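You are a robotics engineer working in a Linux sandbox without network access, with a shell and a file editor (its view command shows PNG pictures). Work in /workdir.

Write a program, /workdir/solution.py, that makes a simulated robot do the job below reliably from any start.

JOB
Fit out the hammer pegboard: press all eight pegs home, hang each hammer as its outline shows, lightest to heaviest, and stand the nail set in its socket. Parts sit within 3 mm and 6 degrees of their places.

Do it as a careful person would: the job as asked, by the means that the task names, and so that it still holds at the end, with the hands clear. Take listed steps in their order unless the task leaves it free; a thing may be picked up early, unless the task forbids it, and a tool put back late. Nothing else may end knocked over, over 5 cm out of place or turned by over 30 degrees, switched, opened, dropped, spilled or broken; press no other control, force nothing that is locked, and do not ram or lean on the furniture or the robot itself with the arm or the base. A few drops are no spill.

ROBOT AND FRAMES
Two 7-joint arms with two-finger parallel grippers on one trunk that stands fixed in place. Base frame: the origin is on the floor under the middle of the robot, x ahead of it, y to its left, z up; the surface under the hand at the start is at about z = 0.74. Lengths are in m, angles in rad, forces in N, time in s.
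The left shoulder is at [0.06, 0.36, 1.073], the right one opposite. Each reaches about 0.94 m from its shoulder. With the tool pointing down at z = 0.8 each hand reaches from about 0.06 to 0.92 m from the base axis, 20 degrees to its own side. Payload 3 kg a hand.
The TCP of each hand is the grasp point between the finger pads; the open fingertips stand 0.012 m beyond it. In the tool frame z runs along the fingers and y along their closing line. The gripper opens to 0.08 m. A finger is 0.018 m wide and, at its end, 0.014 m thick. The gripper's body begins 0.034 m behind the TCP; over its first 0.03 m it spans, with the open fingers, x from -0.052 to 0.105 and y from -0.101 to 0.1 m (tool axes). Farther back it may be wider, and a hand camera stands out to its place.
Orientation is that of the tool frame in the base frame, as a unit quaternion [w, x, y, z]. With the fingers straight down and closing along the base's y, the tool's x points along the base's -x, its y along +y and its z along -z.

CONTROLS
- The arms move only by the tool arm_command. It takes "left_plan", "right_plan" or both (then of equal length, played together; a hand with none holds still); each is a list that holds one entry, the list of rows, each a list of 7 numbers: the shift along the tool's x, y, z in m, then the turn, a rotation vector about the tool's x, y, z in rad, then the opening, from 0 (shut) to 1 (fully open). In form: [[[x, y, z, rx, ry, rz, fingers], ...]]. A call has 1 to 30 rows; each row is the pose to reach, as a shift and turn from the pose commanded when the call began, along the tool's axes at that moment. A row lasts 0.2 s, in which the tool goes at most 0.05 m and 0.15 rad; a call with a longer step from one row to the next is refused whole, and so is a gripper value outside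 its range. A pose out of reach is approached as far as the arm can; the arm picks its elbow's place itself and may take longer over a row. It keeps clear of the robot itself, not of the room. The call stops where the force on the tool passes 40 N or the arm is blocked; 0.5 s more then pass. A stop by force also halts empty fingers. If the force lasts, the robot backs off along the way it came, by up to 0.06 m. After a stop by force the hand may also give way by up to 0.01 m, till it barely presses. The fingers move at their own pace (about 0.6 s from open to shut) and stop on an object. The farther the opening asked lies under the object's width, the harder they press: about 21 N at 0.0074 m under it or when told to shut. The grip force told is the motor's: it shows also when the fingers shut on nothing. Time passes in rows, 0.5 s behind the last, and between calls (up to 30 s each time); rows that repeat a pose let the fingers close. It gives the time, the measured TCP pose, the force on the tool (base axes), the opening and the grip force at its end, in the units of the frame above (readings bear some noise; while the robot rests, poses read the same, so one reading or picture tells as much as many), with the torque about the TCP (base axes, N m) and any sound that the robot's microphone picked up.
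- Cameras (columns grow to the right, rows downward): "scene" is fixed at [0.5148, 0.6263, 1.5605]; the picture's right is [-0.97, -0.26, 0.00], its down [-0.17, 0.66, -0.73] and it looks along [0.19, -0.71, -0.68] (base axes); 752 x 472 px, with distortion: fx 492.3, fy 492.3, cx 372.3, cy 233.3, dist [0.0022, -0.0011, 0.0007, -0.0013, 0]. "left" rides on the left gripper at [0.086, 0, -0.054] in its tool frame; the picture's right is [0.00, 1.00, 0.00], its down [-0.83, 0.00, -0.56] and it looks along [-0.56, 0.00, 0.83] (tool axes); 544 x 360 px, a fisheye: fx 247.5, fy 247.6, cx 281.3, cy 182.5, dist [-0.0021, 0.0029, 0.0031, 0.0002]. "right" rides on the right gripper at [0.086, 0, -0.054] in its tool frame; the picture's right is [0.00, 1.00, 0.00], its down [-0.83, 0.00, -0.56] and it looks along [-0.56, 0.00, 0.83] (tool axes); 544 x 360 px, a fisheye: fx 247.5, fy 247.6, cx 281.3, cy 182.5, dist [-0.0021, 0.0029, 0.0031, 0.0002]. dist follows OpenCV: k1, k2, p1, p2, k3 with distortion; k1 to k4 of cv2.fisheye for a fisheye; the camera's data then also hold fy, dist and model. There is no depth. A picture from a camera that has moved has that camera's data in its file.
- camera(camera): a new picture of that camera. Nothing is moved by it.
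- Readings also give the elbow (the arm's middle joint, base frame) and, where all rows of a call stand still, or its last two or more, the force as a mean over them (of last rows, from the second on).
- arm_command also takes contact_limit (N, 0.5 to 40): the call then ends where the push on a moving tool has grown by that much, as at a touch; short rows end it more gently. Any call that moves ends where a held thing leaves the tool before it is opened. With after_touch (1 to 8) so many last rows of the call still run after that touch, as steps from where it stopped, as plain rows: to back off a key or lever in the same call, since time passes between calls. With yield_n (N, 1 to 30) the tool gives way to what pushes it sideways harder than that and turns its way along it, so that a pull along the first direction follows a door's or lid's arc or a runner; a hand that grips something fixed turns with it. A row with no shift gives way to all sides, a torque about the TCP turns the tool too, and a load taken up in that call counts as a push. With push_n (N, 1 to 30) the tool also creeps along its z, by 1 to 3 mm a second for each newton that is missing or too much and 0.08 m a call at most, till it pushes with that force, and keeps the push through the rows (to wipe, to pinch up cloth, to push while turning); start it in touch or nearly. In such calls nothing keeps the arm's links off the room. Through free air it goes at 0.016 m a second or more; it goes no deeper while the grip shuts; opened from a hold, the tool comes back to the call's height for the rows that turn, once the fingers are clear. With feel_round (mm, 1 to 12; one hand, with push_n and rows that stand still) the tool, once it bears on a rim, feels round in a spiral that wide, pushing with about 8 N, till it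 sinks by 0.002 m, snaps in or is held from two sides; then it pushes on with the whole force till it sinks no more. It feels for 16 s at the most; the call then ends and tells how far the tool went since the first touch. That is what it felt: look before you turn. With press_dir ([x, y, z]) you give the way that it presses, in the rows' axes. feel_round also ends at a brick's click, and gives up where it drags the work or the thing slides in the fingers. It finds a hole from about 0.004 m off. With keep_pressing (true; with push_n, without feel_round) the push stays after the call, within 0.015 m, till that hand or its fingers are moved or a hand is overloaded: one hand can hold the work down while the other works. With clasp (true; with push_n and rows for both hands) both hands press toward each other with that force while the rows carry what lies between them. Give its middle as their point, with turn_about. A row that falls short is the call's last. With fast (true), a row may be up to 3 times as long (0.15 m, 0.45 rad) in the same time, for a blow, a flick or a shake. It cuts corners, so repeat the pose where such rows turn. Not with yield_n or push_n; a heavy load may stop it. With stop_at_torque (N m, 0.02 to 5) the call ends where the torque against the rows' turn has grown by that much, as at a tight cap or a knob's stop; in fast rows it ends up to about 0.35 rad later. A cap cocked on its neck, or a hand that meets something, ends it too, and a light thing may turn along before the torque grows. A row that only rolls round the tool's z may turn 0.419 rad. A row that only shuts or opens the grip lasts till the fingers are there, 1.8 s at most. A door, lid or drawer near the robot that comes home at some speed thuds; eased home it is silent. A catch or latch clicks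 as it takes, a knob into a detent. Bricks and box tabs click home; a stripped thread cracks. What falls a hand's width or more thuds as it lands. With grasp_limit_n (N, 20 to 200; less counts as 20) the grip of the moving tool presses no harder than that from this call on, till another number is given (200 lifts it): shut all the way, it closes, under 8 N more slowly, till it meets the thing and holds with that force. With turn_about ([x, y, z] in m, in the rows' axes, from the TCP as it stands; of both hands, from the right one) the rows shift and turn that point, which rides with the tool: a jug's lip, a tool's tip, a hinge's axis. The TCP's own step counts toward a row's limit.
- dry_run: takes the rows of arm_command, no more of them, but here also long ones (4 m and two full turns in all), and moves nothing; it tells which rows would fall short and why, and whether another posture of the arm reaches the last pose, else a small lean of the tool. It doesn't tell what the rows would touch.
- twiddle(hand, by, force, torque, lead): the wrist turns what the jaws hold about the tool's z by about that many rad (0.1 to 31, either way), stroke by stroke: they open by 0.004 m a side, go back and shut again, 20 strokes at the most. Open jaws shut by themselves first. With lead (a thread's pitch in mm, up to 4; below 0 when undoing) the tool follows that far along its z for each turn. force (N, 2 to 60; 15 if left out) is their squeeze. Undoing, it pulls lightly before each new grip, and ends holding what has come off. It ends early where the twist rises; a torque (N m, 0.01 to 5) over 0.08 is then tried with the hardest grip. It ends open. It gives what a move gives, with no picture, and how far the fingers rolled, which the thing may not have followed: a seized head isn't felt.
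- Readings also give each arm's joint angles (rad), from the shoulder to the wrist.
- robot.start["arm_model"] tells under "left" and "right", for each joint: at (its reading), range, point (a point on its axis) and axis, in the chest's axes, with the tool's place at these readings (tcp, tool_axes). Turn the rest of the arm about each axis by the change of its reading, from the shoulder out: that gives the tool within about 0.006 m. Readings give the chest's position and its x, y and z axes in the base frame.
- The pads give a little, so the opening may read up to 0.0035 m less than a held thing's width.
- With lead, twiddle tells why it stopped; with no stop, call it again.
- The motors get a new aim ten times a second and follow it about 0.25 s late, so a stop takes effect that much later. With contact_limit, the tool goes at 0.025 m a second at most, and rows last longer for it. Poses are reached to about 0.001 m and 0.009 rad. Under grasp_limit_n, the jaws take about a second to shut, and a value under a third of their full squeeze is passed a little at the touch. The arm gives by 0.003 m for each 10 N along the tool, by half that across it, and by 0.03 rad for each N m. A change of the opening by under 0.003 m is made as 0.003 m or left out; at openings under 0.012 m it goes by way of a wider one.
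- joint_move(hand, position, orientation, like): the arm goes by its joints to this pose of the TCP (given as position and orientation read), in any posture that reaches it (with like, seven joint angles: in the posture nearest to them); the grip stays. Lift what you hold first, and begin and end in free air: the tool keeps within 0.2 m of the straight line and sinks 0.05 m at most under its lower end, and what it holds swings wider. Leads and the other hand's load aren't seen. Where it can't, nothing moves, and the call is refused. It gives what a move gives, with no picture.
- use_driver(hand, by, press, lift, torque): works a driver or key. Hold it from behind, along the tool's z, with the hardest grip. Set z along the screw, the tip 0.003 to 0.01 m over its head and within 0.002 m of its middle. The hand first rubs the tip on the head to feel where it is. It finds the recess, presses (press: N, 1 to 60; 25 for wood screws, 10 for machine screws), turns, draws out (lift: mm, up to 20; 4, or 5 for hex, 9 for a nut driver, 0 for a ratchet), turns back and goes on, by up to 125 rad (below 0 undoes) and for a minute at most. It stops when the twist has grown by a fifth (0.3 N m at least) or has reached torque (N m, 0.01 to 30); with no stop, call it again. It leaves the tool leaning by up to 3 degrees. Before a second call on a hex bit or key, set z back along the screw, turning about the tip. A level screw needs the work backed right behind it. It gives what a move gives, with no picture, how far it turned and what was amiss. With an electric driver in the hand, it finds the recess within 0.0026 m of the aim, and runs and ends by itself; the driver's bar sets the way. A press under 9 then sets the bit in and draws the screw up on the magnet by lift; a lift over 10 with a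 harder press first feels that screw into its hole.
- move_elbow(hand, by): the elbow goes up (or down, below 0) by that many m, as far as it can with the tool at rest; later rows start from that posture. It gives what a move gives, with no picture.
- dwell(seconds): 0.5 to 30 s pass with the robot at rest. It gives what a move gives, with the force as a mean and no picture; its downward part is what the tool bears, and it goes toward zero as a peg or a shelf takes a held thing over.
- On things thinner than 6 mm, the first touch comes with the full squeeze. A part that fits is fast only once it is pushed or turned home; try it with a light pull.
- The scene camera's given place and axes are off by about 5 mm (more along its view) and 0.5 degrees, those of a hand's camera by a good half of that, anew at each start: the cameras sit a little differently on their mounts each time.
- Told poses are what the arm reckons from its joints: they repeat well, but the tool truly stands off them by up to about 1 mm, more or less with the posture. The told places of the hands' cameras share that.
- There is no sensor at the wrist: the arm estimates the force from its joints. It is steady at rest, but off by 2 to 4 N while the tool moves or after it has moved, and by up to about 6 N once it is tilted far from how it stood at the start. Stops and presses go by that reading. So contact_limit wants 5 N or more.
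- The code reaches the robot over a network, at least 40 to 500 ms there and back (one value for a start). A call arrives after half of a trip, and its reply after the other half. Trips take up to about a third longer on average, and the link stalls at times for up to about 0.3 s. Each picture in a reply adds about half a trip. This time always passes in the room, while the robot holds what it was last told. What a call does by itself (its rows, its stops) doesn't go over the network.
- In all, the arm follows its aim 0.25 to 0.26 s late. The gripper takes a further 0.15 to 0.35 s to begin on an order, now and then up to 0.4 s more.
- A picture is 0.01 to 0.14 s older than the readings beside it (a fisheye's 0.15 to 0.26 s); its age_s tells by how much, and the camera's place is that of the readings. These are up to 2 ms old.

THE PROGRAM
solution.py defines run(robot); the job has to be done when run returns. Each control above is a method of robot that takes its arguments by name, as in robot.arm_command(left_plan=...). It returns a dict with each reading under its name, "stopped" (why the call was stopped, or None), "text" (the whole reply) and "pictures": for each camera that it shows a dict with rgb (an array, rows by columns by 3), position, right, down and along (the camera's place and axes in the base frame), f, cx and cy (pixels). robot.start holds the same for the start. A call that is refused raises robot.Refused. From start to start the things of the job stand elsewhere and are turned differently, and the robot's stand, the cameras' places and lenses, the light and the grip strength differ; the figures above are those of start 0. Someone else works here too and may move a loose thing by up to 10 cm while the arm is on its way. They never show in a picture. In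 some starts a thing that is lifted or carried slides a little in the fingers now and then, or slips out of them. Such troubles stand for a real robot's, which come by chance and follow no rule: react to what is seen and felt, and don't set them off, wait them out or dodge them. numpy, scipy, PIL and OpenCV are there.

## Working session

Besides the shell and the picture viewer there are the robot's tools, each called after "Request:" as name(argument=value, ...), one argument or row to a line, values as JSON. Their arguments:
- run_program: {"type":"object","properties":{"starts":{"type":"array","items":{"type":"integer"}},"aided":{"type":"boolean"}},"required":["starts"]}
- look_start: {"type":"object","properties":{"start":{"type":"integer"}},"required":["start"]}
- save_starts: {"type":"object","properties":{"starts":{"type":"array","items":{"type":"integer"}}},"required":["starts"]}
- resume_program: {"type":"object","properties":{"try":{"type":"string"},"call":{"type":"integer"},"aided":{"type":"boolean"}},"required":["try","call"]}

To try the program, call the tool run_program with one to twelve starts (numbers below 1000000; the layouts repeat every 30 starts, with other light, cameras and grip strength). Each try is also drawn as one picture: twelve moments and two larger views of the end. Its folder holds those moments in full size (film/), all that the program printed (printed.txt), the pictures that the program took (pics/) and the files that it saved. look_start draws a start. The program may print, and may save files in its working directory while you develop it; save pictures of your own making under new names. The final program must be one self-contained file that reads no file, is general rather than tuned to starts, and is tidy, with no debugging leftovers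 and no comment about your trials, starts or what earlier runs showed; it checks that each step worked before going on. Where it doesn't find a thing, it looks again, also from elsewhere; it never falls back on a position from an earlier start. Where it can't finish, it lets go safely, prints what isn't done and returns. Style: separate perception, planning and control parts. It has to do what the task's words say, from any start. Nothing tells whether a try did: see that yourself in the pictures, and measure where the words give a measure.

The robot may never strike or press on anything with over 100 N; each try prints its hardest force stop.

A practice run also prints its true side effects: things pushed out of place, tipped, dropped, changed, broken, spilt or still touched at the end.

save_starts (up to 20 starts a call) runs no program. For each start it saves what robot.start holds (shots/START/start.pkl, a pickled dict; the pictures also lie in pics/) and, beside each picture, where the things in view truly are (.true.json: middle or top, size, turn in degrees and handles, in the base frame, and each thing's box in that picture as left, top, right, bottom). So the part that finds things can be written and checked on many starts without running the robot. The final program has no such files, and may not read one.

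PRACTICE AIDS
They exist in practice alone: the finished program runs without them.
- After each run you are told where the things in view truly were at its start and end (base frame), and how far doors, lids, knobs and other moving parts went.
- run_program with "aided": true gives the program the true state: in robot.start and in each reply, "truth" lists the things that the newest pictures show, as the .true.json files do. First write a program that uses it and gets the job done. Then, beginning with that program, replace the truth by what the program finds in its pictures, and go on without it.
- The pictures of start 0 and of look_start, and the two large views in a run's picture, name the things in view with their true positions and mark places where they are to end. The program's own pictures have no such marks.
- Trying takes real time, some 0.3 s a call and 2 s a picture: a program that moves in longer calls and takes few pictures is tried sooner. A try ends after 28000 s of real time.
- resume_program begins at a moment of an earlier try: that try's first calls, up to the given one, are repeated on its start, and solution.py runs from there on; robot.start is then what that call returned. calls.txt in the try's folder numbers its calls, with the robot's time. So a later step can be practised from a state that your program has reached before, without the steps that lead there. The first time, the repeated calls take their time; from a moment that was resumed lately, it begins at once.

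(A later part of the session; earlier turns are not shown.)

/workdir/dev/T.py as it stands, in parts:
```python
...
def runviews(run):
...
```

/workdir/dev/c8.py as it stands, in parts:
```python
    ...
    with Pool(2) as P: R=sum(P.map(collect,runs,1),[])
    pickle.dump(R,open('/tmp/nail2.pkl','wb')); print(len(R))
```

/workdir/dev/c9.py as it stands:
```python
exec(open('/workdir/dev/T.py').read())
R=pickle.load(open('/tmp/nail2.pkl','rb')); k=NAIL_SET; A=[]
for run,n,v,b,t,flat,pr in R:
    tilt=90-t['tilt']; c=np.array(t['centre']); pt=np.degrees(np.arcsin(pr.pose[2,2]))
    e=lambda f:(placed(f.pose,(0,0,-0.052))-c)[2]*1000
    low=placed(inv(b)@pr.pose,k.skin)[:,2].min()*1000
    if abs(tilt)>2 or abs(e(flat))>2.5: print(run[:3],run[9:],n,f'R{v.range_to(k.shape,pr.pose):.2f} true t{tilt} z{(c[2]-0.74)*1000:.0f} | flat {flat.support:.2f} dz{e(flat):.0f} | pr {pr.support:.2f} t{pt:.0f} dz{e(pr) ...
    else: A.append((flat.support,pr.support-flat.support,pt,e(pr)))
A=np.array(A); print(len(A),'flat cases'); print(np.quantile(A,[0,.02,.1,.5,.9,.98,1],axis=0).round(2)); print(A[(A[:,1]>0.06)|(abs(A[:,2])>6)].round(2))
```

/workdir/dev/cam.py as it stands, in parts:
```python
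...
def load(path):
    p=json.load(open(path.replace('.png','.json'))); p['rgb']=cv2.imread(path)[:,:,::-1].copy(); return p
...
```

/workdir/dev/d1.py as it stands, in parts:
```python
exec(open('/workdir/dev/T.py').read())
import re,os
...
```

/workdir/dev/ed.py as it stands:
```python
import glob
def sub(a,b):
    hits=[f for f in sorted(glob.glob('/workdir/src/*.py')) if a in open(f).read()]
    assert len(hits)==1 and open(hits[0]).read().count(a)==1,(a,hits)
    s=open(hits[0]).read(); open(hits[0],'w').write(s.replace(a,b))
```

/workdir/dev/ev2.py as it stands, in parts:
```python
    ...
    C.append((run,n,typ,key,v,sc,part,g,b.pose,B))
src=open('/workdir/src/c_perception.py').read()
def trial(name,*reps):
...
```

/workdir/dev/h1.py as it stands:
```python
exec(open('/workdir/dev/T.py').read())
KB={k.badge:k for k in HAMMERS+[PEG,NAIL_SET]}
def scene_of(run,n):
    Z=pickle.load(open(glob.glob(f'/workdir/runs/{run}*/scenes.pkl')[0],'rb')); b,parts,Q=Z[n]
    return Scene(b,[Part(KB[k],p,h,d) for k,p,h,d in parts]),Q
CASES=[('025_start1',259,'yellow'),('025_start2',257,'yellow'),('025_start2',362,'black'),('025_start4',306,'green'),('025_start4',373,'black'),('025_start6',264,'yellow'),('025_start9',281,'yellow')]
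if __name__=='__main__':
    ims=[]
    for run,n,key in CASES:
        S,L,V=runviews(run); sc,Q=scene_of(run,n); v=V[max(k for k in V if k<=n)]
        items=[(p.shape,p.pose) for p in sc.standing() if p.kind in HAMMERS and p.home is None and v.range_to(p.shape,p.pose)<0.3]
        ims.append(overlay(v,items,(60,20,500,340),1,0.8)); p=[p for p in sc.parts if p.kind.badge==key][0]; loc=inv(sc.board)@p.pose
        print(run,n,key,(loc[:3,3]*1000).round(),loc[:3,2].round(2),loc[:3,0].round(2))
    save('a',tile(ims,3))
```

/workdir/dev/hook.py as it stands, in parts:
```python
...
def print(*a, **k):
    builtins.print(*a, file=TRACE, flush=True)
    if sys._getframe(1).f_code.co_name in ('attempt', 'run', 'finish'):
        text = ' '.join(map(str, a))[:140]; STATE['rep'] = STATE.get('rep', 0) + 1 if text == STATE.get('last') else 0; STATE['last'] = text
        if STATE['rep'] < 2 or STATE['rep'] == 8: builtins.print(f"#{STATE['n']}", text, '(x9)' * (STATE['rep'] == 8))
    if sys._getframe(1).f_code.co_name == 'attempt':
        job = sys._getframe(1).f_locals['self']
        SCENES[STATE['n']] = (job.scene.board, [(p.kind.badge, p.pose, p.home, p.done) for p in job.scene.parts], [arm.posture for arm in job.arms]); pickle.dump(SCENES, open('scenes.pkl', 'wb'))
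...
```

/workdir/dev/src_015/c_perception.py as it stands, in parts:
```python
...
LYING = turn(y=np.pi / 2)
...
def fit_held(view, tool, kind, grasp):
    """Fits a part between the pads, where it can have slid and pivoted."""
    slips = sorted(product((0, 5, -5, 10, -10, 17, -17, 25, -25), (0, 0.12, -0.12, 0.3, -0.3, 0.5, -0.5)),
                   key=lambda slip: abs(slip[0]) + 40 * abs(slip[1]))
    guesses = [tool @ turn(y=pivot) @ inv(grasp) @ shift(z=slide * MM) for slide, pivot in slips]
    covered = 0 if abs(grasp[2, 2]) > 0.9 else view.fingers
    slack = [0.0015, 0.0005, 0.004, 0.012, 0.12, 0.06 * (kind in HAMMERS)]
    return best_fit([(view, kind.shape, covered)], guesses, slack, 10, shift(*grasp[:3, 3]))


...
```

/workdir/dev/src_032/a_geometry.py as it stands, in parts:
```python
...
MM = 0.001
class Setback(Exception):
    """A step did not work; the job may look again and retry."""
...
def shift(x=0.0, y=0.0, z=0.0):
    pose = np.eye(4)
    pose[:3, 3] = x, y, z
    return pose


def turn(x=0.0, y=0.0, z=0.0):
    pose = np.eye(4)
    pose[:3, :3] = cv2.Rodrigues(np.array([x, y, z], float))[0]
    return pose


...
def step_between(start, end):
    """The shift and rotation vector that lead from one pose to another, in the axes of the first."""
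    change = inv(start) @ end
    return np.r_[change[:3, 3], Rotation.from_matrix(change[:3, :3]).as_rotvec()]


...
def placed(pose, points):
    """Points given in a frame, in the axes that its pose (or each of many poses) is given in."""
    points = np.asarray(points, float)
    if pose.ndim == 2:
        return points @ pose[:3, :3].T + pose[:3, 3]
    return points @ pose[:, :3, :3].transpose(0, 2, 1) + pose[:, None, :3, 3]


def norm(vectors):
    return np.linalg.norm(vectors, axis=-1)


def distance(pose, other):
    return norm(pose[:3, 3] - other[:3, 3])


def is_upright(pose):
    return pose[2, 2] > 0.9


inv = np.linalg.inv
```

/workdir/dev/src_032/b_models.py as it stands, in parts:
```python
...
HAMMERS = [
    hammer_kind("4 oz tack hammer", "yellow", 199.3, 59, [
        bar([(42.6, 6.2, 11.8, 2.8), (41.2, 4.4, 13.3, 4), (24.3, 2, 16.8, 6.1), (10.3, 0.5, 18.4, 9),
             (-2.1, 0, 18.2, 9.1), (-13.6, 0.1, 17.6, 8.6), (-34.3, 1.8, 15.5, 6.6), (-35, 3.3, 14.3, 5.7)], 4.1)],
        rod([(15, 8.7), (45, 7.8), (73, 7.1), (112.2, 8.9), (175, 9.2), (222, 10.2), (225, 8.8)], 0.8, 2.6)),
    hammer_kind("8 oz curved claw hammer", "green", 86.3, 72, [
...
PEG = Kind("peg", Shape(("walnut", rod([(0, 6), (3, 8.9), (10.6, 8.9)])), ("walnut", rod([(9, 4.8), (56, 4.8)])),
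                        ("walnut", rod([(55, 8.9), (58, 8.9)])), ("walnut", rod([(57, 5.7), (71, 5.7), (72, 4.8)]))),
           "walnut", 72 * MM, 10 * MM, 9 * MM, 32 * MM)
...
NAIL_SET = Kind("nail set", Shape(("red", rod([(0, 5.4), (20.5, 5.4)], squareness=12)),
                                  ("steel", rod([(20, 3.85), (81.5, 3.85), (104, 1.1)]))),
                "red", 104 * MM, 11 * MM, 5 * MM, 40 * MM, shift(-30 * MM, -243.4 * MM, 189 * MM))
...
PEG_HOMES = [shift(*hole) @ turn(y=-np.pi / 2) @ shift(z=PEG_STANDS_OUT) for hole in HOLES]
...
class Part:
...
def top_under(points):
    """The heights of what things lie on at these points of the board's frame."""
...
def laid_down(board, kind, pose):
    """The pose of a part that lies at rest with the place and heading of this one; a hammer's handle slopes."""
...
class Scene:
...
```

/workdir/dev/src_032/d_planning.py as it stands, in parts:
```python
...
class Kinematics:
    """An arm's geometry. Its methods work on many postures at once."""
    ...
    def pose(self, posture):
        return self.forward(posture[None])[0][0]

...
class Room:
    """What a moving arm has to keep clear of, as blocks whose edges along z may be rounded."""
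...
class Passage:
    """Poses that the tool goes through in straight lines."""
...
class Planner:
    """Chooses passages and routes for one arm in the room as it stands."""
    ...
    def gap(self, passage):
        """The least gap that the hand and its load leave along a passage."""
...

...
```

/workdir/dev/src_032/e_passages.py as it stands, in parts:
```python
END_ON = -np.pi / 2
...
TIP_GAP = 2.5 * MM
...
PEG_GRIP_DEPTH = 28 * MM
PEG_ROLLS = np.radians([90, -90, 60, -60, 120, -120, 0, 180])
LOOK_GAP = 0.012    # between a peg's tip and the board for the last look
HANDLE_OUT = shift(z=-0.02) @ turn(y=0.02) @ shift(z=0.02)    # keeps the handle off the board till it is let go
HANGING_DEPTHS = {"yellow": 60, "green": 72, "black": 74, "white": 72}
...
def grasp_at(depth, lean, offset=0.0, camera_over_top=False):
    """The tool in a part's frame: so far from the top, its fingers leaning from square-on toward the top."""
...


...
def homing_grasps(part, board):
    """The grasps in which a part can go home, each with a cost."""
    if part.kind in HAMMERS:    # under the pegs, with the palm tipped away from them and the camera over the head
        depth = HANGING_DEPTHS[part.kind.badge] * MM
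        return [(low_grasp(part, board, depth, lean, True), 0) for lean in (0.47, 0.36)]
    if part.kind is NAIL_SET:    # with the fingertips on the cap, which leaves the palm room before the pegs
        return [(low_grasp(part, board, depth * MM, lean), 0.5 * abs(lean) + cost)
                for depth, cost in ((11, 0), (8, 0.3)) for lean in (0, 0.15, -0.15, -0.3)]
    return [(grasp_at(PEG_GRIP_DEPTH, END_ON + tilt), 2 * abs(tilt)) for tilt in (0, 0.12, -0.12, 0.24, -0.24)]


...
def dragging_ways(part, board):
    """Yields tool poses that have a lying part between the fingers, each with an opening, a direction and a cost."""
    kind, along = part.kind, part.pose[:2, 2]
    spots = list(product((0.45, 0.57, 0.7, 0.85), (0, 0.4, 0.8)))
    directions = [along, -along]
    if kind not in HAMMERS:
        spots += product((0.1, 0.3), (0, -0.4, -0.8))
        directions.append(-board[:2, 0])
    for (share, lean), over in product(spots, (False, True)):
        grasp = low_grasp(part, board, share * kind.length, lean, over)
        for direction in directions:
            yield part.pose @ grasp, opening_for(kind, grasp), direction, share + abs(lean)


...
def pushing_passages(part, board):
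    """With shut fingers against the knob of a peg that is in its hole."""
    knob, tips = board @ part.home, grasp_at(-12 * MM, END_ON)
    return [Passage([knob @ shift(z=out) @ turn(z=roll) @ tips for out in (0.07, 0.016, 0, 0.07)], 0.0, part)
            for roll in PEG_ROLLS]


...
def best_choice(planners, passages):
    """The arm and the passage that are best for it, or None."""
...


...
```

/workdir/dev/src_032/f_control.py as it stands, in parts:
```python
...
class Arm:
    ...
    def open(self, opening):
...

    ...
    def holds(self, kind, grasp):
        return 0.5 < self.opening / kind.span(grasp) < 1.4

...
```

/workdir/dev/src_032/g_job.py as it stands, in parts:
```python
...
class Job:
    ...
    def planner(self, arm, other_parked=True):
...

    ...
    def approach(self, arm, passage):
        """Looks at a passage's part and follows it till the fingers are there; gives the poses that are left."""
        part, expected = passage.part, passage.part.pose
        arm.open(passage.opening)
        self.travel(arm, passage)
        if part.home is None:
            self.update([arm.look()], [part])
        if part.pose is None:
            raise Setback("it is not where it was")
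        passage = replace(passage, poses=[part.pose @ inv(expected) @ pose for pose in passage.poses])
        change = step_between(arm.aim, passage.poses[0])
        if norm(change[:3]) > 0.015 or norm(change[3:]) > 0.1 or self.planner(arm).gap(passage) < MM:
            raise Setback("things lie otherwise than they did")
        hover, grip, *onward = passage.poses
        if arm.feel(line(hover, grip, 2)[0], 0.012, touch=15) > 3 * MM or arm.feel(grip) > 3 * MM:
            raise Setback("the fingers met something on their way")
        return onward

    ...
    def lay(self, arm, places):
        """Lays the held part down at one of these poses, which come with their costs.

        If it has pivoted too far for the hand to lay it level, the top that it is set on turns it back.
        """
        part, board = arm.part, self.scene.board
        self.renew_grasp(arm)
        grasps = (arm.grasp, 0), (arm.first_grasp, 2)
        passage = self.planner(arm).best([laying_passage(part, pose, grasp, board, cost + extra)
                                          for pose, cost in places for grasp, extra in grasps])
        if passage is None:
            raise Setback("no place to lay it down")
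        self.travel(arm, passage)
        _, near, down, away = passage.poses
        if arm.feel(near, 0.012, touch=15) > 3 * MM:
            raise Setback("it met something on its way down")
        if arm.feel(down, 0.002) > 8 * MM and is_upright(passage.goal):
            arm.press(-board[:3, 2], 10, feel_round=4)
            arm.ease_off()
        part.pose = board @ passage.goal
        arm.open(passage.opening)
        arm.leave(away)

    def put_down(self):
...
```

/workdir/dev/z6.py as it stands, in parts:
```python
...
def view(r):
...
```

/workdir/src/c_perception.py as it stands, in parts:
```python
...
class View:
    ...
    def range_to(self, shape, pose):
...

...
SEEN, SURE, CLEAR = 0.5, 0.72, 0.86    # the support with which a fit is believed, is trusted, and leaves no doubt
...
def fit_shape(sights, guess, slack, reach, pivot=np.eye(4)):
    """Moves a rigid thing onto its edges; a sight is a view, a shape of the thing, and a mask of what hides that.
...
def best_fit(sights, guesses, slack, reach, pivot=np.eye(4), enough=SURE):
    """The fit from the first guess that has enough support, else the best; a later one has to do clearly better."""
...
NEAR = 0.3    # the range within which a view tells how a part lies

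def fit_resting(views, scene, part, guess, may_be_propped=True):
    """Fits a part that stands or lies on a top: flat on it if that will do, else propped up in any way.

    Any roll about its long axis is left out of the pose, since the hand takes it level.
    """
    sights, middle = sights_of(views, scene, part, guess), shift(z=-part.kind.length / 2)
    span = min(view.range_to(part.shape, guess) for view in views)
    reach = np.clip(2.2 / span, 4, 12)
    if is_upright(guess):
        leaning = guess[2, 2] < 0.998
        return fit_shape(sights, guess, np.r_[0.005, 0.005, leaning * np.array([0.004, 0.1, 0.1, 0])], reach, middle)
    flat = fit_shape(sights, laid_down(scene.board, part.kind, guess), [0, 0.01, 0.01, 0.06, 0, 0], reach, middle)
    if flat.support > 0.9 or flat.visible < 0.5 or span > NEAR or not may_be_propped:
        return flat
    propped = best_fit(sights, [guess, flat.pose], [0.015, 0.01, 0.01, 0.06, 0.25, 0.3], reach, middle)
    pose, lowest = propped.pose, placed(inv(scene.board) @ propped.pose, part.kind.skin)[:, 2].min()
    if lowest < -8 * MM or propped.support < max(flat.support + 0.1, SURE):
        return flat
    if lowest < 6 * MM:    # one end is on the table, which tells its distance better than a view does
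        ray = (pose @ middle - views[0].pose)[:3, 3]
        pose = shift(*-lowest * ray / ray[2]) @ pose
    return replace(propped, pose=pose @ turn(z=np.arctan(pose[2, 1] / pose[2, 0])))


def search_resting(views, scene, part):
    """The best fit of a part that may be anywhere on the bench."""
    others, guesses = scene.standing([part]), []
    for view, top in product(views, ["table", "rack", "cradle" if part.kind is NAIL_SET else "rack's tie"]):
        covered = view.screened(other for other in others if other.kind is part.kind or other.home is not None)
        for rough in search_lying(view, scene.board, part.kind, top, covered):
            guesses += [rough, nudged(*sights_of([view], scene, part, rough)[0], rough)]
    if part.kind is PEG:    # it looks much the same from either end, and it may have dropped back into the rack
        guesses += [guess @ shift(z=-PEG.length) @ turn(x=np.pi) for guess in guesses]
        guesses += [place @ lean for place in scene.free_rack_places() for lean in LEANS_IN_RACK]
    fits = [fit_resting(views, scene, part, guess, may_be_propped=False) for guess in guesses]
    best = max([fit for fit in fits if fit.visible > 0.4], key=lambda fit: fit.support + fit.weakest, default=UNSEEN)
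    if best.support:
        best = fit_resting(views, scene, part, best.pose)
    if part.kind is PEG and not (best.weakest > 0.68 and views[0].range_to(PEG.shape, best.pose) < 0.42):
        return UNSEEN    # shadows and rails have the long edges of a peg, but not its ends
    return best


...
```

View /workdir/view/a.png

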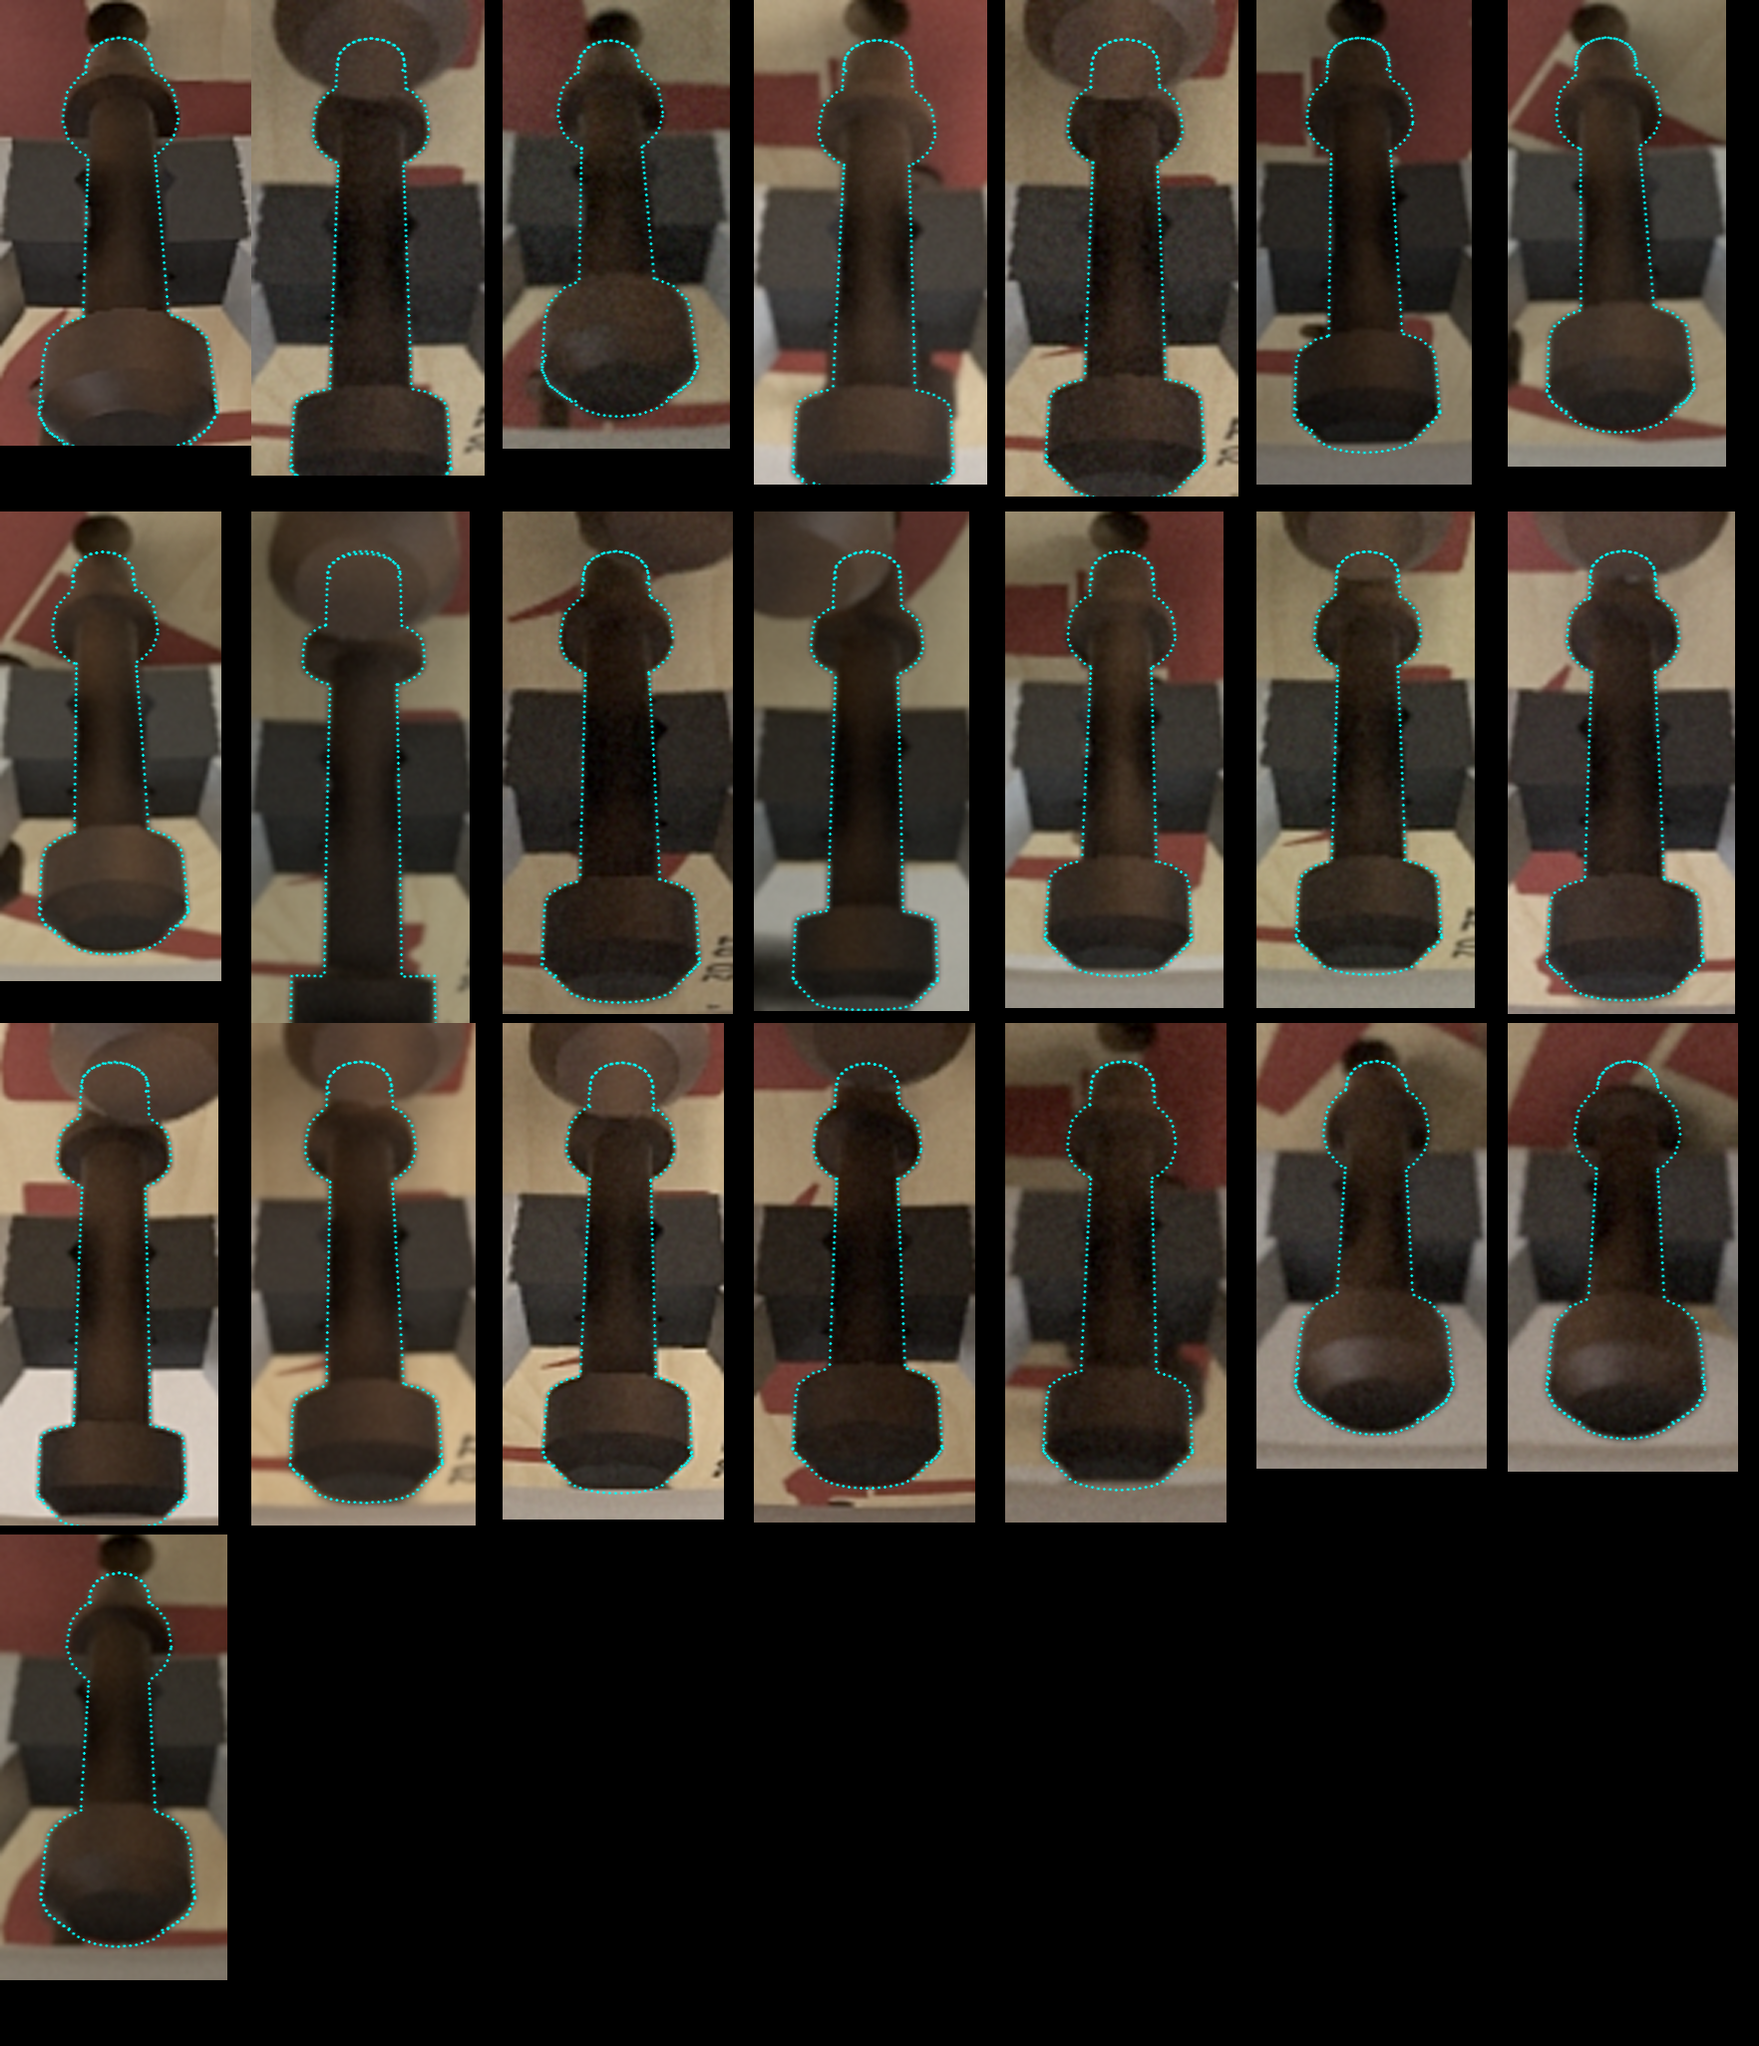

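```bash
cd /workdir && python3 - <<'E'
exec(open('/workdir/dev/ed.py').read())
sub('''    knob, tips = board @ part.home, grasp_at(-12 * MM, END_ON)
    return [Passage([knob @ shift(z=out) @ turn(z=roll) @ tips for out in (0.07, 0.016, 0, 0.07)], 0.0, part)
            for roll in PEG_ROLLS]
''','''    knob, tips = board @ part.home, shift(z=-12 * MM)
    return [Passage([knob @ shift(z=out) @ turn(z=roll) @ grasp_at(0, END_ON + tilt) @ tips
                     for out in (0.07, 0.016, 0, 0.07)], 0.0, part, cost=4 * abs(tilt))
            for roll in PEG_ROLLS for tilt in PEG_TILTS]
''')
sub('''PEG_ROLLS = np.radians([90, -90, 60, -60, 120, -120, 0, 180])
''','''PEG_ROLLS = np.radians([90, -90, 60, -60, 120, -120, 0, 180])
PEG_TILTS = (0, 0.12, -0.12, 0.24, -0.24)
''')
sub('''for tilt in (0, 0.12, -0.12, 0.24, -0.24)]''','''for tilt in PEG_TILTS]''')
sub('''        return 0.5 < self.opening''','''        return 0.35 < self.opening''')
sub('''product((0.45, 0.57, 0.7, 0.85), (0, 0.4, 0.8))''','''product((0.45, 0.57, 0.7, 0.85 if kind in HAMMERS else 0.77), (0, 0.4, 0.8))''')
sub('''        part.pose = board @ passage.goal
''','''        part.pose = board @ passage.goal
        if not is_upright(part.pose):
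            part.pose = laid_down(board, part.kind, part.pose)
''')
sub('''        passage = replace(passage, poses=[part.pose @ inv(expected) @ pose for pose in passage.poses])
        change = step_between(arm.aim, passage.poses[0])
        if norm(change[:3]) > 0.015 or norm(change[3:]) > 0.1 or self.planner(arm).gap(passage) < MM:
            raise Setback("things lie otherwise than they did")
        hover, grip, *onward = passage.poses
''','''        hover, grip, *onward = poses = [part.pose @ inv(expected) @ pose for pose in passage.poses]
        change, sunk = step_between(arm.aim, hover), (passage.poses[1] - grip)[2, 3]
        if (norm(change[:3]) > 0.015 or norm(change[3:]) > 0.1 or sunk > TIP_GAP
                or self.planner(arm).gap(replace(passage, poses=poses)) < MM):
            raise Setback("things lie otherwise than they did")
''')
E
cat > dev/d2.py <<'E'
exec(open('/workdir/dev/h1.py').read().split('CASES=')[0])
run='032_start16'; sc,Q=scene_of(run,232); S,L,V=runviews(run); b0=sc.board
K={h:Kinematics(S['arm_model'][h],S['chest position']) for h in('left','right')}
for by in (0.088,0.1,-0.1,0):
  b=b0.copy(); b[1,3]=by; out=[]
  for home in PEG_HOMES:
    parts=[Part(PEG,b@h,h,h is not home) for h in PEG_HOMES]; part=[p for p in parts if not p.done][0]
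    R=Room(Scene(b,parts)); c=best_choice({h:Planner(K[h],K[h].zero,R) for h in K},pushing_passages(part,b))
    out.append(c and (c[0][0],round(float(c[1].cost),1),round(float(np.arccos(c[1].poses[1][0,2])),2)))
  print(by,out)
print((c[1].poses[2]@shift(z=0.012))[:3,3], (b@home)[:3,3])
E
export OMP_NUM_THREADS=1; python3 dev/d2.py; python3 dev/c9.py
```

```text
0.088 [('l', 1.5, 0.24), ('l', 1.3, 0.12), ('l', 1.0, 0.12), ('l', 0.6, 0.0), ('r', 0.3, 0.0), ('r', 0.3, 0.0), ('l', 0.4, 0.0), ('r', 0.5, 0.0)]
0.1 [('l', 1.6, 0.24), ('l', 1.4, 0.12), ('l', 1.0, 0.12), ('l', 0.7, 0.0), ('r', 0.4, 0.0), ('r', 0.3, 0.0), ('l', 0.3, 0.0), ('r', 0.4, 0.0)]
-0.1 [('l', 0.5, 0.0), ('r', 0.4, 0.0), ('r', 0.3, 0.0), ('l', 0.3, 0.0), ('r', 0.5, 0.0), ('r', 0.8, 0.0), ('r', 1.2, 0.12), ('r', 1.5, 0.24)]
0 [('l', 1.1, 0.12), ('l', 0.9, 0.0), ('l', 0.5, 0.0), ('r', 0.4, 0.0), ('l', 0.3, 0.0), ('l', 0.4, 0.0), ('r', 0.6, 0.0), ('r', 1.0, 0.12)]
[ 0.8627 -0.2002  0.9915] [ 0.8627 -0.2002  0.9915]
031 26 496 R0.25 true t-5 z18 | flat 0.81 dz-2 | pr 0.97 t-7 dz-1.4 low3.8
031 26 500 R0.13 true t-5 z18 | flat 0.68 dz-2 | pr 0.91 t-6 dz-0.0 low5.5
031 29 444 R0.13 true t0 z20 | flat 0.76 dz-4 | pr 0.97 t-1 dz-0.7 low11.7
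031 29 684 R0.17 true t4 z6 | flat 0.92 dz-1 | pr 0.97 t6 dz-4.7 low-5.6
031 29 687 R0.17 true t4 z6 | flat 0.84 dz10 | pr 0.95 t3 dz-0.8 low-0.3
031 29 706 R0.25 true t4 z6 | flat 0.94 dz-1 | pr 0.91 t-1 dz7.2 low7.2
031 29 711 R0.16 true t4 z6 | flat 0.85 dz-1 | pr 0.89 t4 dz-2.5 low-2.4
032 14 594 R0.16 true t-5 z18 | flat 0.77 dz-2 | pr 0.93 t0 dz4.4 low15.9
032 16 454 R0.26 true t-11 z15 | flat 0.86 dz-10 | pr 0.94 t-10 dz-5.6 low-4.8
032 16 459 R0.13 true t-11 z15 | flat 0.88 dz-10 | pr 0.99 t-11 dz-2.7 low-2.5
032 16 462 R0.14 true t-11 z15 | flat 0.97 dz-10 | pr 0.98 t-11 dz-2.4 low-2.2
032 16 465 R0.13 true t-11 z15 | flat 0.90 dz-10 | pr 0.99 t-10 dz-2.5 low-2.2
032 16 698 R0.13 true t-12 z16 | flat 0.75 dz0 | pr 0.97 t-11 dz-2.8 low-2.1
032 16 704 R0.19 true t-12 z16 | flat 0.92 dz-11 | pr 0.91 t-5 dz-12.6 low-6.3
032 16 710 R0.13 true t-12 z16 | flat 0.89 dz-11 | pr 0.93 t-10 dz-3.4 low-1.9
032 16 716 R0.18 true t-12 z16 | flat 0.85 dz-11 | pr 0.87 t0 dz-10.7 low-0.0
032 17 539 R0.25 true t14 z14 | flat 0.89 dz2 | pr 0.91 t1 dz10.2 low19.1
032 17 544 R0.13 true t14 z14 | flat 0.83 dz2 | pr 0.90 t9 dz1.5 low5.9
032 17 547 R0.13 true t14 z14 | flat 0.80 dz2 | pr 0.80 t-4 dz5.6 low10.7
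032 18 444 R0.12 true t0 z20 | flat 0.86 dz-4 | pr 0.96 t-1 dz-0.5 low12.5
032 18 536 R0.21 true t-13 z17 | flat 0.83 dz-12 | pr 0.93 t-16 dz-7.5 low-11.3
032 18 541 R0.18 true t-13 z17 | flat 0.66 dz-1 | pr 0.67 t8 dz1.6 low10.6
032 18 546 R0.23 true t-13 z17 | flat 0.60 dz-1 | pr 0.59 t-0 dz4.1 low15.3
032 18 552 R0.16 true t-13 z17 | flat 0.91 dz-1 | pr 0.98 t-8 dz1.9 low6.1
032 18 624 R0.12 true t0 z20 | flat 0.80 dz-4 | pr 0.99 t-0 dz-0.5 low12.5
032 19 597 R0.13 true t-10 z17 | flat 0.81 dz-12 | pr 0.89 t-11 dz-0.8 low0.9
032 19 600 R0.13 true t-10 z17 | flat 0.71 dz-12 | pr 0.97 t-11 dz-1.5 low-0.9
032 19 603 R0.13 true t-10 z17 | flat 0.70 dz-12 | pr 0.95 t-11 dz0.2 low0.5
173 flat cases
[[  0.42  -0.27 -25.19 -21.24]
 [  0.59  -0.2  -16.98  -7.7 ]
 [  0.8   -0.01  -5.37  -3.13]
 [  0.94   0.01  -0.75   0.7 ]
 [  0.99   0.09   3.21   6.7 ]
 [  1.     0.2    6.86  24.35]
 [  1.     0.27  12.27  32.37]]
[[  0.91   0.07  -3.44   1.55]
 [  0.91  -0.19 -16.68  22.99]
 [  0.42   0.27 -15.35  21.32]
 [  0.87   0.11  -0.35  -5.98]
 [  0.64  -0.24  -6.02  13.96]
 [  0.92  -0.27 -20.34  30.26]
 [  0.81   0.09  -0.75   0.12]
 [  0.92  -0.27 -16.55  25.42]
 [  0.5    0.2  -25.19  32.37]
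 [  0.58   0.12  12.27 -19.23]
 [  0.95   0.01  -6.09  10.36]
 [  0.95  -0.14 -20.74  28.98]
 [  0.67   0.05   6.15   3.03]
 [  0.67   0.21  -1.29   0.06]
 [  0.65   0.2   -3.04   1.38]
 [  0.62   0.19  -3.31   1.72]
 [  0.97   0.02  -6.07   6.25]
 [  0.76   0.21   2.84   1.02]
 [  0.71   0.2   -3.53   2.21]
 [  0.59   0.19  10.91 -21.24]
 [  0.87   0.09   3.84  -2.01]
 [  0.83   0.08  -3.92   2.41]
 [  0.71   0.09   3.85   1.04]
 [  0.9    0.06  -2.01  -0.29]
 [  0.91  -0.21 -17.21  20.26]
 [  0.9    0.07   3.4   -7.29]
 [  0.91   0.08   2.45  -4.54]
 [  0.8   -0.07   7.41  -3.64]
 [  0.86   0.13   1.91  -1.71]
 [  0.62   0.15  -3.86   8.55]
 [  0.54   0.16  -8.96  14.24]
 [  0.84   0.11  -9.4    6.72]
 [  0.91   0.03  -9.75   5.28]
 [  0.84   0.13  -8.66   6.18]
 [  0.92   0.02 -11.18   6.89]
 [  0.84   0.09   9.05 -13.31]]
```

```bash
cd /workdir && cat > dev/d3.py <<'E'
exec(open('/workdir/dev/T.py').read())
R=pickle.load(open('/tmp/nail2.pkl','rb')); k=NAIL_SET; mid=shift(z=-0.052); A=[]
def cut(b,pose):
    s=placed(inv(b)@pose,k.skin); return (s[:,2]-top_under(s)).min()*1000
def one(r):
    run,n,v,b,t,flat,pr=r; s=[(v,k.shape,v.fingers)]; reach=np.clip(2.2/v.range_to(k.shape,flat.pose),4,12)
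    tilt=90-t['tilt']; c=np.array(t['centre']); e=lambda p:(placed(p,(0,0,-0.052))-c)*1000
    G=[]
    for a in (0.2,-0.2):
        g=flat.pose@mid@turn(y=a)@inv(mid); low=placed(inv(b)@g,k.skin)[:,2].min(); ray=(g@mid-v.pose)[:3,3]; G.append(shift(*-low*ray/ray[2])@g)
    F=[fit_shape(s,g,[0.002,0.01,0.01,0.06,0.06,0.3],reach,mid) for g in G]
    return (run,n,v.range_to(k.shape,flat.pose),tilt,(c[2]-0.74)*1000,flat.support,e(flat.pose)[2],cut(b,flat.pose),pr.support,[(f.support,np.degrees(np.arcsin(f.pose[2,2])),norm(e(f.pose)),cut(b,f.pose)) for f in F])
for r in R:
    tilt=90-r[4]['tilt']
    if abs(tilt)>7 or cut(r[3],r[5].pose)<-3:
        o=one(r); print(o[0][:3],o[0][9:],o[1],'R%.2f true t%d z%.0f | flat %.2f dz%.0f cut%.0f | pr %.2f |'%o[2:9],*['%.2f t%.0f e%.0f cut%.0f |'%f for f in o[9]])
E
export OMP_NUM_THREADS=1; python3 dev/d3.py
```

```text
031 29 684 R0.17 true t4 z6 | flat 0.92 dz-1 cut-11 | pr 0.97 | 0.78 t-15 e13 cut-17 | 0.84 t11 e4 cut-2 |
031 29 706 R0.26 true t4 z6 | flat 0.94 dz-1 cut-11 | pr 0.91 | 0.92 t-8 e12 cut-6 | 0.93 t7 e9 cut-0 |
031 29 711 R0.16 true t4 z6 | flat 0.85 dz-1 cut-11 | pr 0.89 | 0.64 t-9 e11 cut-5 | 0.86 t9 e2 cut-5 |
031 29 757 R0.14 true t1 z5 | flat 0.59 dz0 cut-7 | pr 0.78 | 0.60 t-12 e11 cut-4 | 0.51 t10 e10 cut-9 |
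032 16 454 R0.26 true t-11 z15 | flat 0.86 dz-10 cut-10 | pr 0.94 | 0.94 t-11 e1 cut-1 | 0.65 t9 e10 cut-8 |
032 16 459 R0.14 true t-11 z15 | flat 0.88 dz-10 cut-10 | pr 0.99 | 0.99 t-11 e2 cut-2 | 0.78 t9 e3 cut-7 |
032 16 462 R0.15 true t-11 z15 | flat 0.97 dz-10 cut-10 | pr 0.98 | 0.99 t-11 e2 cut-2 | 0.88 t7 e2 cut-6 |
032 16 465 R0.14 true t-11 z15 | flat 0.90 dz-10 cut-10 | pr 0.99 | 0.98 t-11 e1 cut-2 | 0.80 t5 e4 cut-6 |
032 16 698 R0.13 true t-12 z16 | flat 0.75 dz0 cut1 | pr 0.97 | 0.98 t-13 e1 cut-2 | 0.78 t9 e5 cut-7 |
032 16 704 R0.19 true t-12 z16 | flat 0.92 dz-11 cut-10 | pr 0.91 | 0.94 t-10 e2 cut-1 | 0.88 t5 e7 cut-8 |
032 16 710 R0.14 true t-12 z16 | flat 0.89 dz-11 cut-10 | pr 0.93 | 0.96 t-12 e2 cut-3 | 0.79 t9 e4 cut-7 |
032 16 716 R0.18 true t-12 z16 | flat 0.85 dz-11 cut-10 | pr 0.87 | 0.93 t-10 e2 cut1 | 0.85 t7 e6 cut-8 |
032 17 539 R0.26 true t14 z14 | flat 0.89 dz2 cut-0 | pr 0.91 | 0.91 t-4 e5 cut0 | 0.91 t10 e2 cut-1 |
032 17 544 R0.14 true t14 z14 | flat 0.83 dz2 cut1 | pr 0.90 | 0.82 t-3 e9 cut2 | 0.89 t13 e1 cut-0 |
032 17 547 R0.13 true t14 z14 | flat 0.80 dz2 cut1 | pr 0.80 | 0.81 t-5 e9 cut3 | 0.87 t14 e1 cut-1 |
032 18 536 R0.22 true t-13 z17 | flat 0.83 dz-12 cut-10 | pr 0.93 | 0.86 t-13 e2 cut-2 | 0.74 t11 e9 cut-7 |
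032 18 541 R0.18 true t-13 z17 | flat 0.66 dz-1 cut1 | pr 0.67 | 0.94 t-14 e1 cut-2 | 0.68 t13 e13 cut-10 |
032 18 546 R0.23 true t-13 z17 | flat 0.60 dz-1 cut1 | pr 0.59 | 0.47 t-10 e10 cut-1 | 0.36 t12 e20 cut-3 |
032 18 552 R0.16 true t-13 z17 | flat 0.91 dz-1 cut1 | pr 0.98 | 0.97 t-12 e1 cut-1 | 0.83 t6 e4 cut-4 |
032 19 419 R0.14 true t-2 z7 | flat 0.84 dz-2 cut-10 | pr 0.95 | 0.95 t-10 e8 cut-2 | 0.78 t9 e8 cut-2 |
032 19 422 R0.14 true t-2 z7 | flat 0.91 dz-2 cut-10 | pr 0.94 | 0.94 t-11 e6 cut-3 | 0.89 t3 e4 cut-7 |
032 19 425 R0.14 true t-2 z7 | flat 0.84 dz-2 cut-10 | pr 0.97 | 0.94 t-10 e8 cut-2 | 0.81 t7 e6 cut-4 |
032 19 428 R0.14 true t-2 z7 | flat 0.92 dz-2 cut-10 | pr 0.94 | 0.95 t-11 e7 cut-3 | 0.83 t8 e5 cut-3 |
032 19 597 R0.14 true t-10 z17 | flat 0.81 dz-12 cut-10 | pr 0.89 | 0.86 t-9 e2 cut1 | 0.81 t4 e4 cut-4 |
032 19 600 R0.14 true t-10 z17 | flat 0.71 dz-12 cut-10 | pr 0.97 | 0.96 t-11 e2 cut-1 | 0.77 t7 e3 cut-5 |
032 19 603 R0.14 true t-10 z17 | flat 0.70 dz-12 cut-10 | pr 0.95 | 0.95 t-11 e1 cut-1 | 0.85 t7 e9 cut-9 |
```

```bash
cd /workdir && python3 - <<'E'
exec(open('/workdir/dev/ed.py').read())
s=open('/workdir/src/c_perception.py').read()
a=s.index('    flat = fit_shape(sights, laid_down('); b=s.index('def search_resting')
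sub(s[a:b],'''    level = laid_down(scene.board, part.kind, guess)
    flat = fit_shape(sights, level, [0, 0.01, 0.01, 0.06, 0, 0], reach, middle)
    needed = max(flat.support + 0.1 * (distance(guess @ middle, level @ middle) < 6 * MM), SURE)
    if needed > 1 or flat.visible < 0.5 or span > NEAR or not may_be_propped:
        return flat

    def grounded(pose):
        """Moved along the line of sight till one end is on the table, which tells its distance better than a view."""
        ray = (pose @ middle - views[0].pose)[:3, 3]
        return shift(*-lowest(pose) * ray / ray[2]) @ pose

    def lowest(pose):
        return placed(inv(scene.board) @ pose, part.kind.skin)[:, 2].min()

    tilted = [grounded(flat.pose @ middle @ turn(y=tilt) @ inv(middle)) for tilt in (0.2, -0.2)]
    propped = best_fit(sights, [guess, flat.pose, *tilted], [0.015, 0.01, 0.01, 0.06, 0.25, 0.3], reach, middle, CLEAR)
    if lowest(propped.pose) < -8 * MM or propped.support < needed:
        return flat
    pose = grounded(propped.pose) if lowest(propped.pose) < 6 * MM else propped.pose
    return replace(propped, pose=pose @ turn(z=np.arctan(pose[2, 1] / pose[2, 0])))


''')
E
cat > dev/d4.py <<'E'
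exec(open('/workdir/dev/T.py').read())
R=pickle.load(open('/tmp/nail2.pkl','rb')); k=NAIL_SET; mid=shift(z=-0.052)
new=fit_resting
src=open('/workdir/dev/src_032/c_perception.py').read(); exec(src[src.index('def fit_resting'):src.index('def search_resting')]); old=fit_resting
def one(r):
    run,n,v,b,t,flat,pr=r; part=Part(k); sc=Scene(b,[part])
    tilt=90-t['tilt']; c=np.array(t['centre'])
    T=shift(*c)@turn(z=np.arctan2(flat.pose[1,2],flat.pose[0,2]))@LYING@turn(y=-np.radians(tilt))@inv(mid)
    ends=[(0,0,-0.01),(0,0,-0.06)]; e=lambda f:norm(placed(f.pose,ends)-placed(T,ends)).max()*1000
    return [tilt]+[e(f([v],sc,part,g)) for f in (old,new) for g in (flat.pose,shift(0.001,0.001,0.001)@T)]
from multiprocessing import Pool
with Pool(2) as P: A=np.array(P.map(one,R))
for name,m in (('propped',abs(A[:,0])>7),('flat',abs(A[:,0])<=7)):
    print(name,m.sum(),'old flat-guess, old true-guess, new flat-guess, new true-guess'); print((A[m,1:]>4.5).sum(0),(A[m,1:]>8).sum(0),np.median(A[m,1:],0).round(1))
print(A[abs(A[:,0])>7].round(0))
E
export OMP_NUM_THREADS=1; python3 dev/d4.py
```

```text
propped 18 old flat-guess, old true-guess, new flat-guess, new true-guess
[11 12 11  7] [10 12 10  6] [8.8 9.9 8.9 3. ]
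flat 183 old flat-guess, old true-guess, new flat-guess, new true-guess
[11  7 11  5] [4 4 5 2] [1.5 1.5 1.5 1.5]
[[-11.  12.  12.  12.   2.]
 [-11.   2.   2.   2.   2.]
 [-11.  12.  12.  12.   1.]
 [-11.   1.   1.   1.   1.]
 [-12.   2.   2.   2.   2.]
 [-12.   9.  13.   9.  13.]
 [-12.   2.  13.   2.   1.]
 [-12.  13.  13.  13.   5.]
 [ 14.   9.   9.   9.   9.]
 [ 14.  11.  11.  11.  11.]
 [ 14.  11.  11.  11.  11.]
 [-13.  15.   9.  15.   4.]
 [-13.   2.   2.   2.   2.]
 [-13.  14.  14.  14.  14.]
 [-13.   5.   9.   5.   9.]
 [-10.  14.  14.  14.   4.]
 [-10.   1.   1.   1.   1.]
 [-10.   1.   1.   1.   1.]]
```

```bash
cd /workdir && grep -n "propped = " dev/src_030/c_perception.py dev/src_027/c_perception.py; cat > dev/d5.py <<'E'
exec(open('/workdir/dev/T.py').read())
R=pickle.load(open('/tmp/nail2.pkl','rb')); k=NAIL_SET; mid=shift(z=-0.052)
src=open('/workdir/src/c_perception.py').read(); base=src[src.index('def fit_resting'):src.index('def search_resting')]
W='[0.015, 0.01, 0.01, 0.06, 0.25, 0.3]'
VAR={'wide':base,'mid':base.replace(W,'[0.006, 0.01, 0.01, 0.06, 0.12, 0.3]'),'tight':base.replace(W,'[0.003, 0.01, 0.01, 0.06, 0.08, 0.3]'),
 'mid+1':base.replace(W,'[0.006, 0.01, 0.01, 0.06, 0.12, 0.3]').replace('middle, CLEAR','middle, 1'),
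 'mid+1 m.06':base.replace(W,'[0.006, 0.01, 0.01, 0.06, 0.12, 0.3]').replace('middle, CLEAR','middle, 1').replace('0.1 * (','0.06 * (')}
F=[]
for s in VAR.values(): exec(s); F.append(fit_resting)
def one(r):
    run,n,v,b,t,flat,pr=r; part=Part(k); sc=Scene(b,[part])
    tilt=90-t['tilt']; c=np.array(t['centre'])
    T=shift(*c)@turn(z=np.arctan2(flat.pose[1,2],flat.pose[0,2]))@LYING@turn(y=-np.radians(tilt))@inv(mid)
    ends=[(0,0,-0.01),(0,0,-0.06)]; e=lambda f:norm(placed(f.pose,ends)-placed(T,ends)).max()*1000
    return [tilt]+[e(f([v],sc,part,g)) for f in F for g in (flat.pose,shift(0.001,0.001,0.001)@T)]
from multiprocessing import Pool
with Pool(2) as P: A=np.array(P.map(one,R))
print(list(VAR))
for name,m in (('propped',abs(A[:,0])>7),('flat',abs(A[:,0])<=7)):
    print(name,m.sum()); print((A[m,1:]>4.5).sum(0),(A[m,1:]>8).sum(0),np.median(A[m,1:],0).round(1))
E
export OMP_NUM_THREADS=1; python3 dev/d5.py
```

```text
dev/src_030/c_perception.py:355:    propped = best_fit(sights, [flat.pose, guess], slack, reach, middle)
dev/src_027/c_perception.py:354:    propped = best_fit(sights, [flat.pose, guess], slack, reach, middle)
['wide', 'mid', 'tight', 'mid+1', 'mid+1 m.06']
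propped 18
[11  7 13  7 17  6 13  7 10  5] [10  6 11  6 13  5 11  6  7  3] [ 8.9  3.  10.4  3.  11.5  2.6 10.4  2.5  4.7  2.5]
flat 183
[11  5  9  6  9  6  9  6  9  5] [5 2 3 1 3 1 3 1 3 1] [1.5 1.5 1.5 1.5 1.5 1.5 1.5 1.5 1.5 1.5]
```

```bash
cd /workdir && python3 - <<'E'
exec(open('/workdir/dev/ed.py').read())
sub('''[0.015, 0.01, 0.01, 0.06, 0.25, 0.3], reach, middle, CLEAR)''','''[0.01, 0.01, 0.01, 0.06, 0.2, 0.3], reach, middle, CLEAR)''')
E
awk 'length>120{print FILENAME":"FNR": "$0}' src/*.py; sed -n '/^def fit_resting/,/^def search_resting/p' src/c_perception.py
```

```text
src/e_passages.py:123:         frame = board @ shift(*middle[:2], top_under(middle) + TIP_GAP) @ turn(z=heading) @ shift(y=0.02 * aside + finger)
src/e_passages.py:155:                 passages.append(Passage(poses, opening, part, inv(part.pose) @ tool, slice(2, None), total, grips=grips))
def fit_resting(views, scene, part, guess, may_be_propped=True):
    """Fits a part that stands or lies on a top: flat on it if that will do, else propped up in any way.

    Any roll about its long axis is left out of the pose, since the hand takes it level.
    """
    sights, middle = sights_of(views, scene, part, guess), shift(z=-part.kind.length / 2)
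    span = min(view.range_to(part.shape, guess) for view in views)
    reach = np.clip(2.2 / span, 4, 12)
    if is_upright(guess):
        leaning = guess[2, 2] < 0.998
        return fit_shape(sights, guess, np.r_[0.005, 0.005, leaning * np.array([0.004, 0.1, 0.1, 0])], reach, middle)
    level = laid_down(scene.board, part.kind, guess)
    flat = fit_shape(sights, level, [0, 0.01, 0.01, 0.06, 0, 0], reach, middle)
    needed = max(flat.support + 0.1 * (distance(guess @ middle, level @ middle) < 6 * MM), SURE)
    if needed > 1 or flat.visible < 0.5 or span > NEAR or not may_be_propped:
        return flat

    def grounded(pose):
        """Moved along the line of sight till one end is on the table, which tells its distance better than a view."""
        ray = (pose @ middle - views[0].pose)[:3, 3]
        return shift(*-lowest(pose) * ray / ray[2]) @ pose

    def lowest(pose):
        return placed(inv(scene.board) @ pose, part.kind.skin)[:, 2].min()

    tilted = [grounded(flat.pose @ middle @ turn(y=tilt) @ inv(middle)) for tilt in (0.2, -0.2)]
    propped = best_fit(sights, [guess, flat.pose, *tilted], [0.01, 0.01, 0.01, 0.06, 0.2, 0.3], reach, middle, CLEAR)
    if lowest(propped.pose) < -8 * MM or propped.support < needed:
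        return flat
    pose = grounded(propped.pose) if lowest(propped.pose) < 6 * MM else propped.pose
    return replace(propped, pose=pose @ turn(z=np.arctan(pose[2, 1] / pose[2, 0])))


def search_resting(views, scene, part):
```

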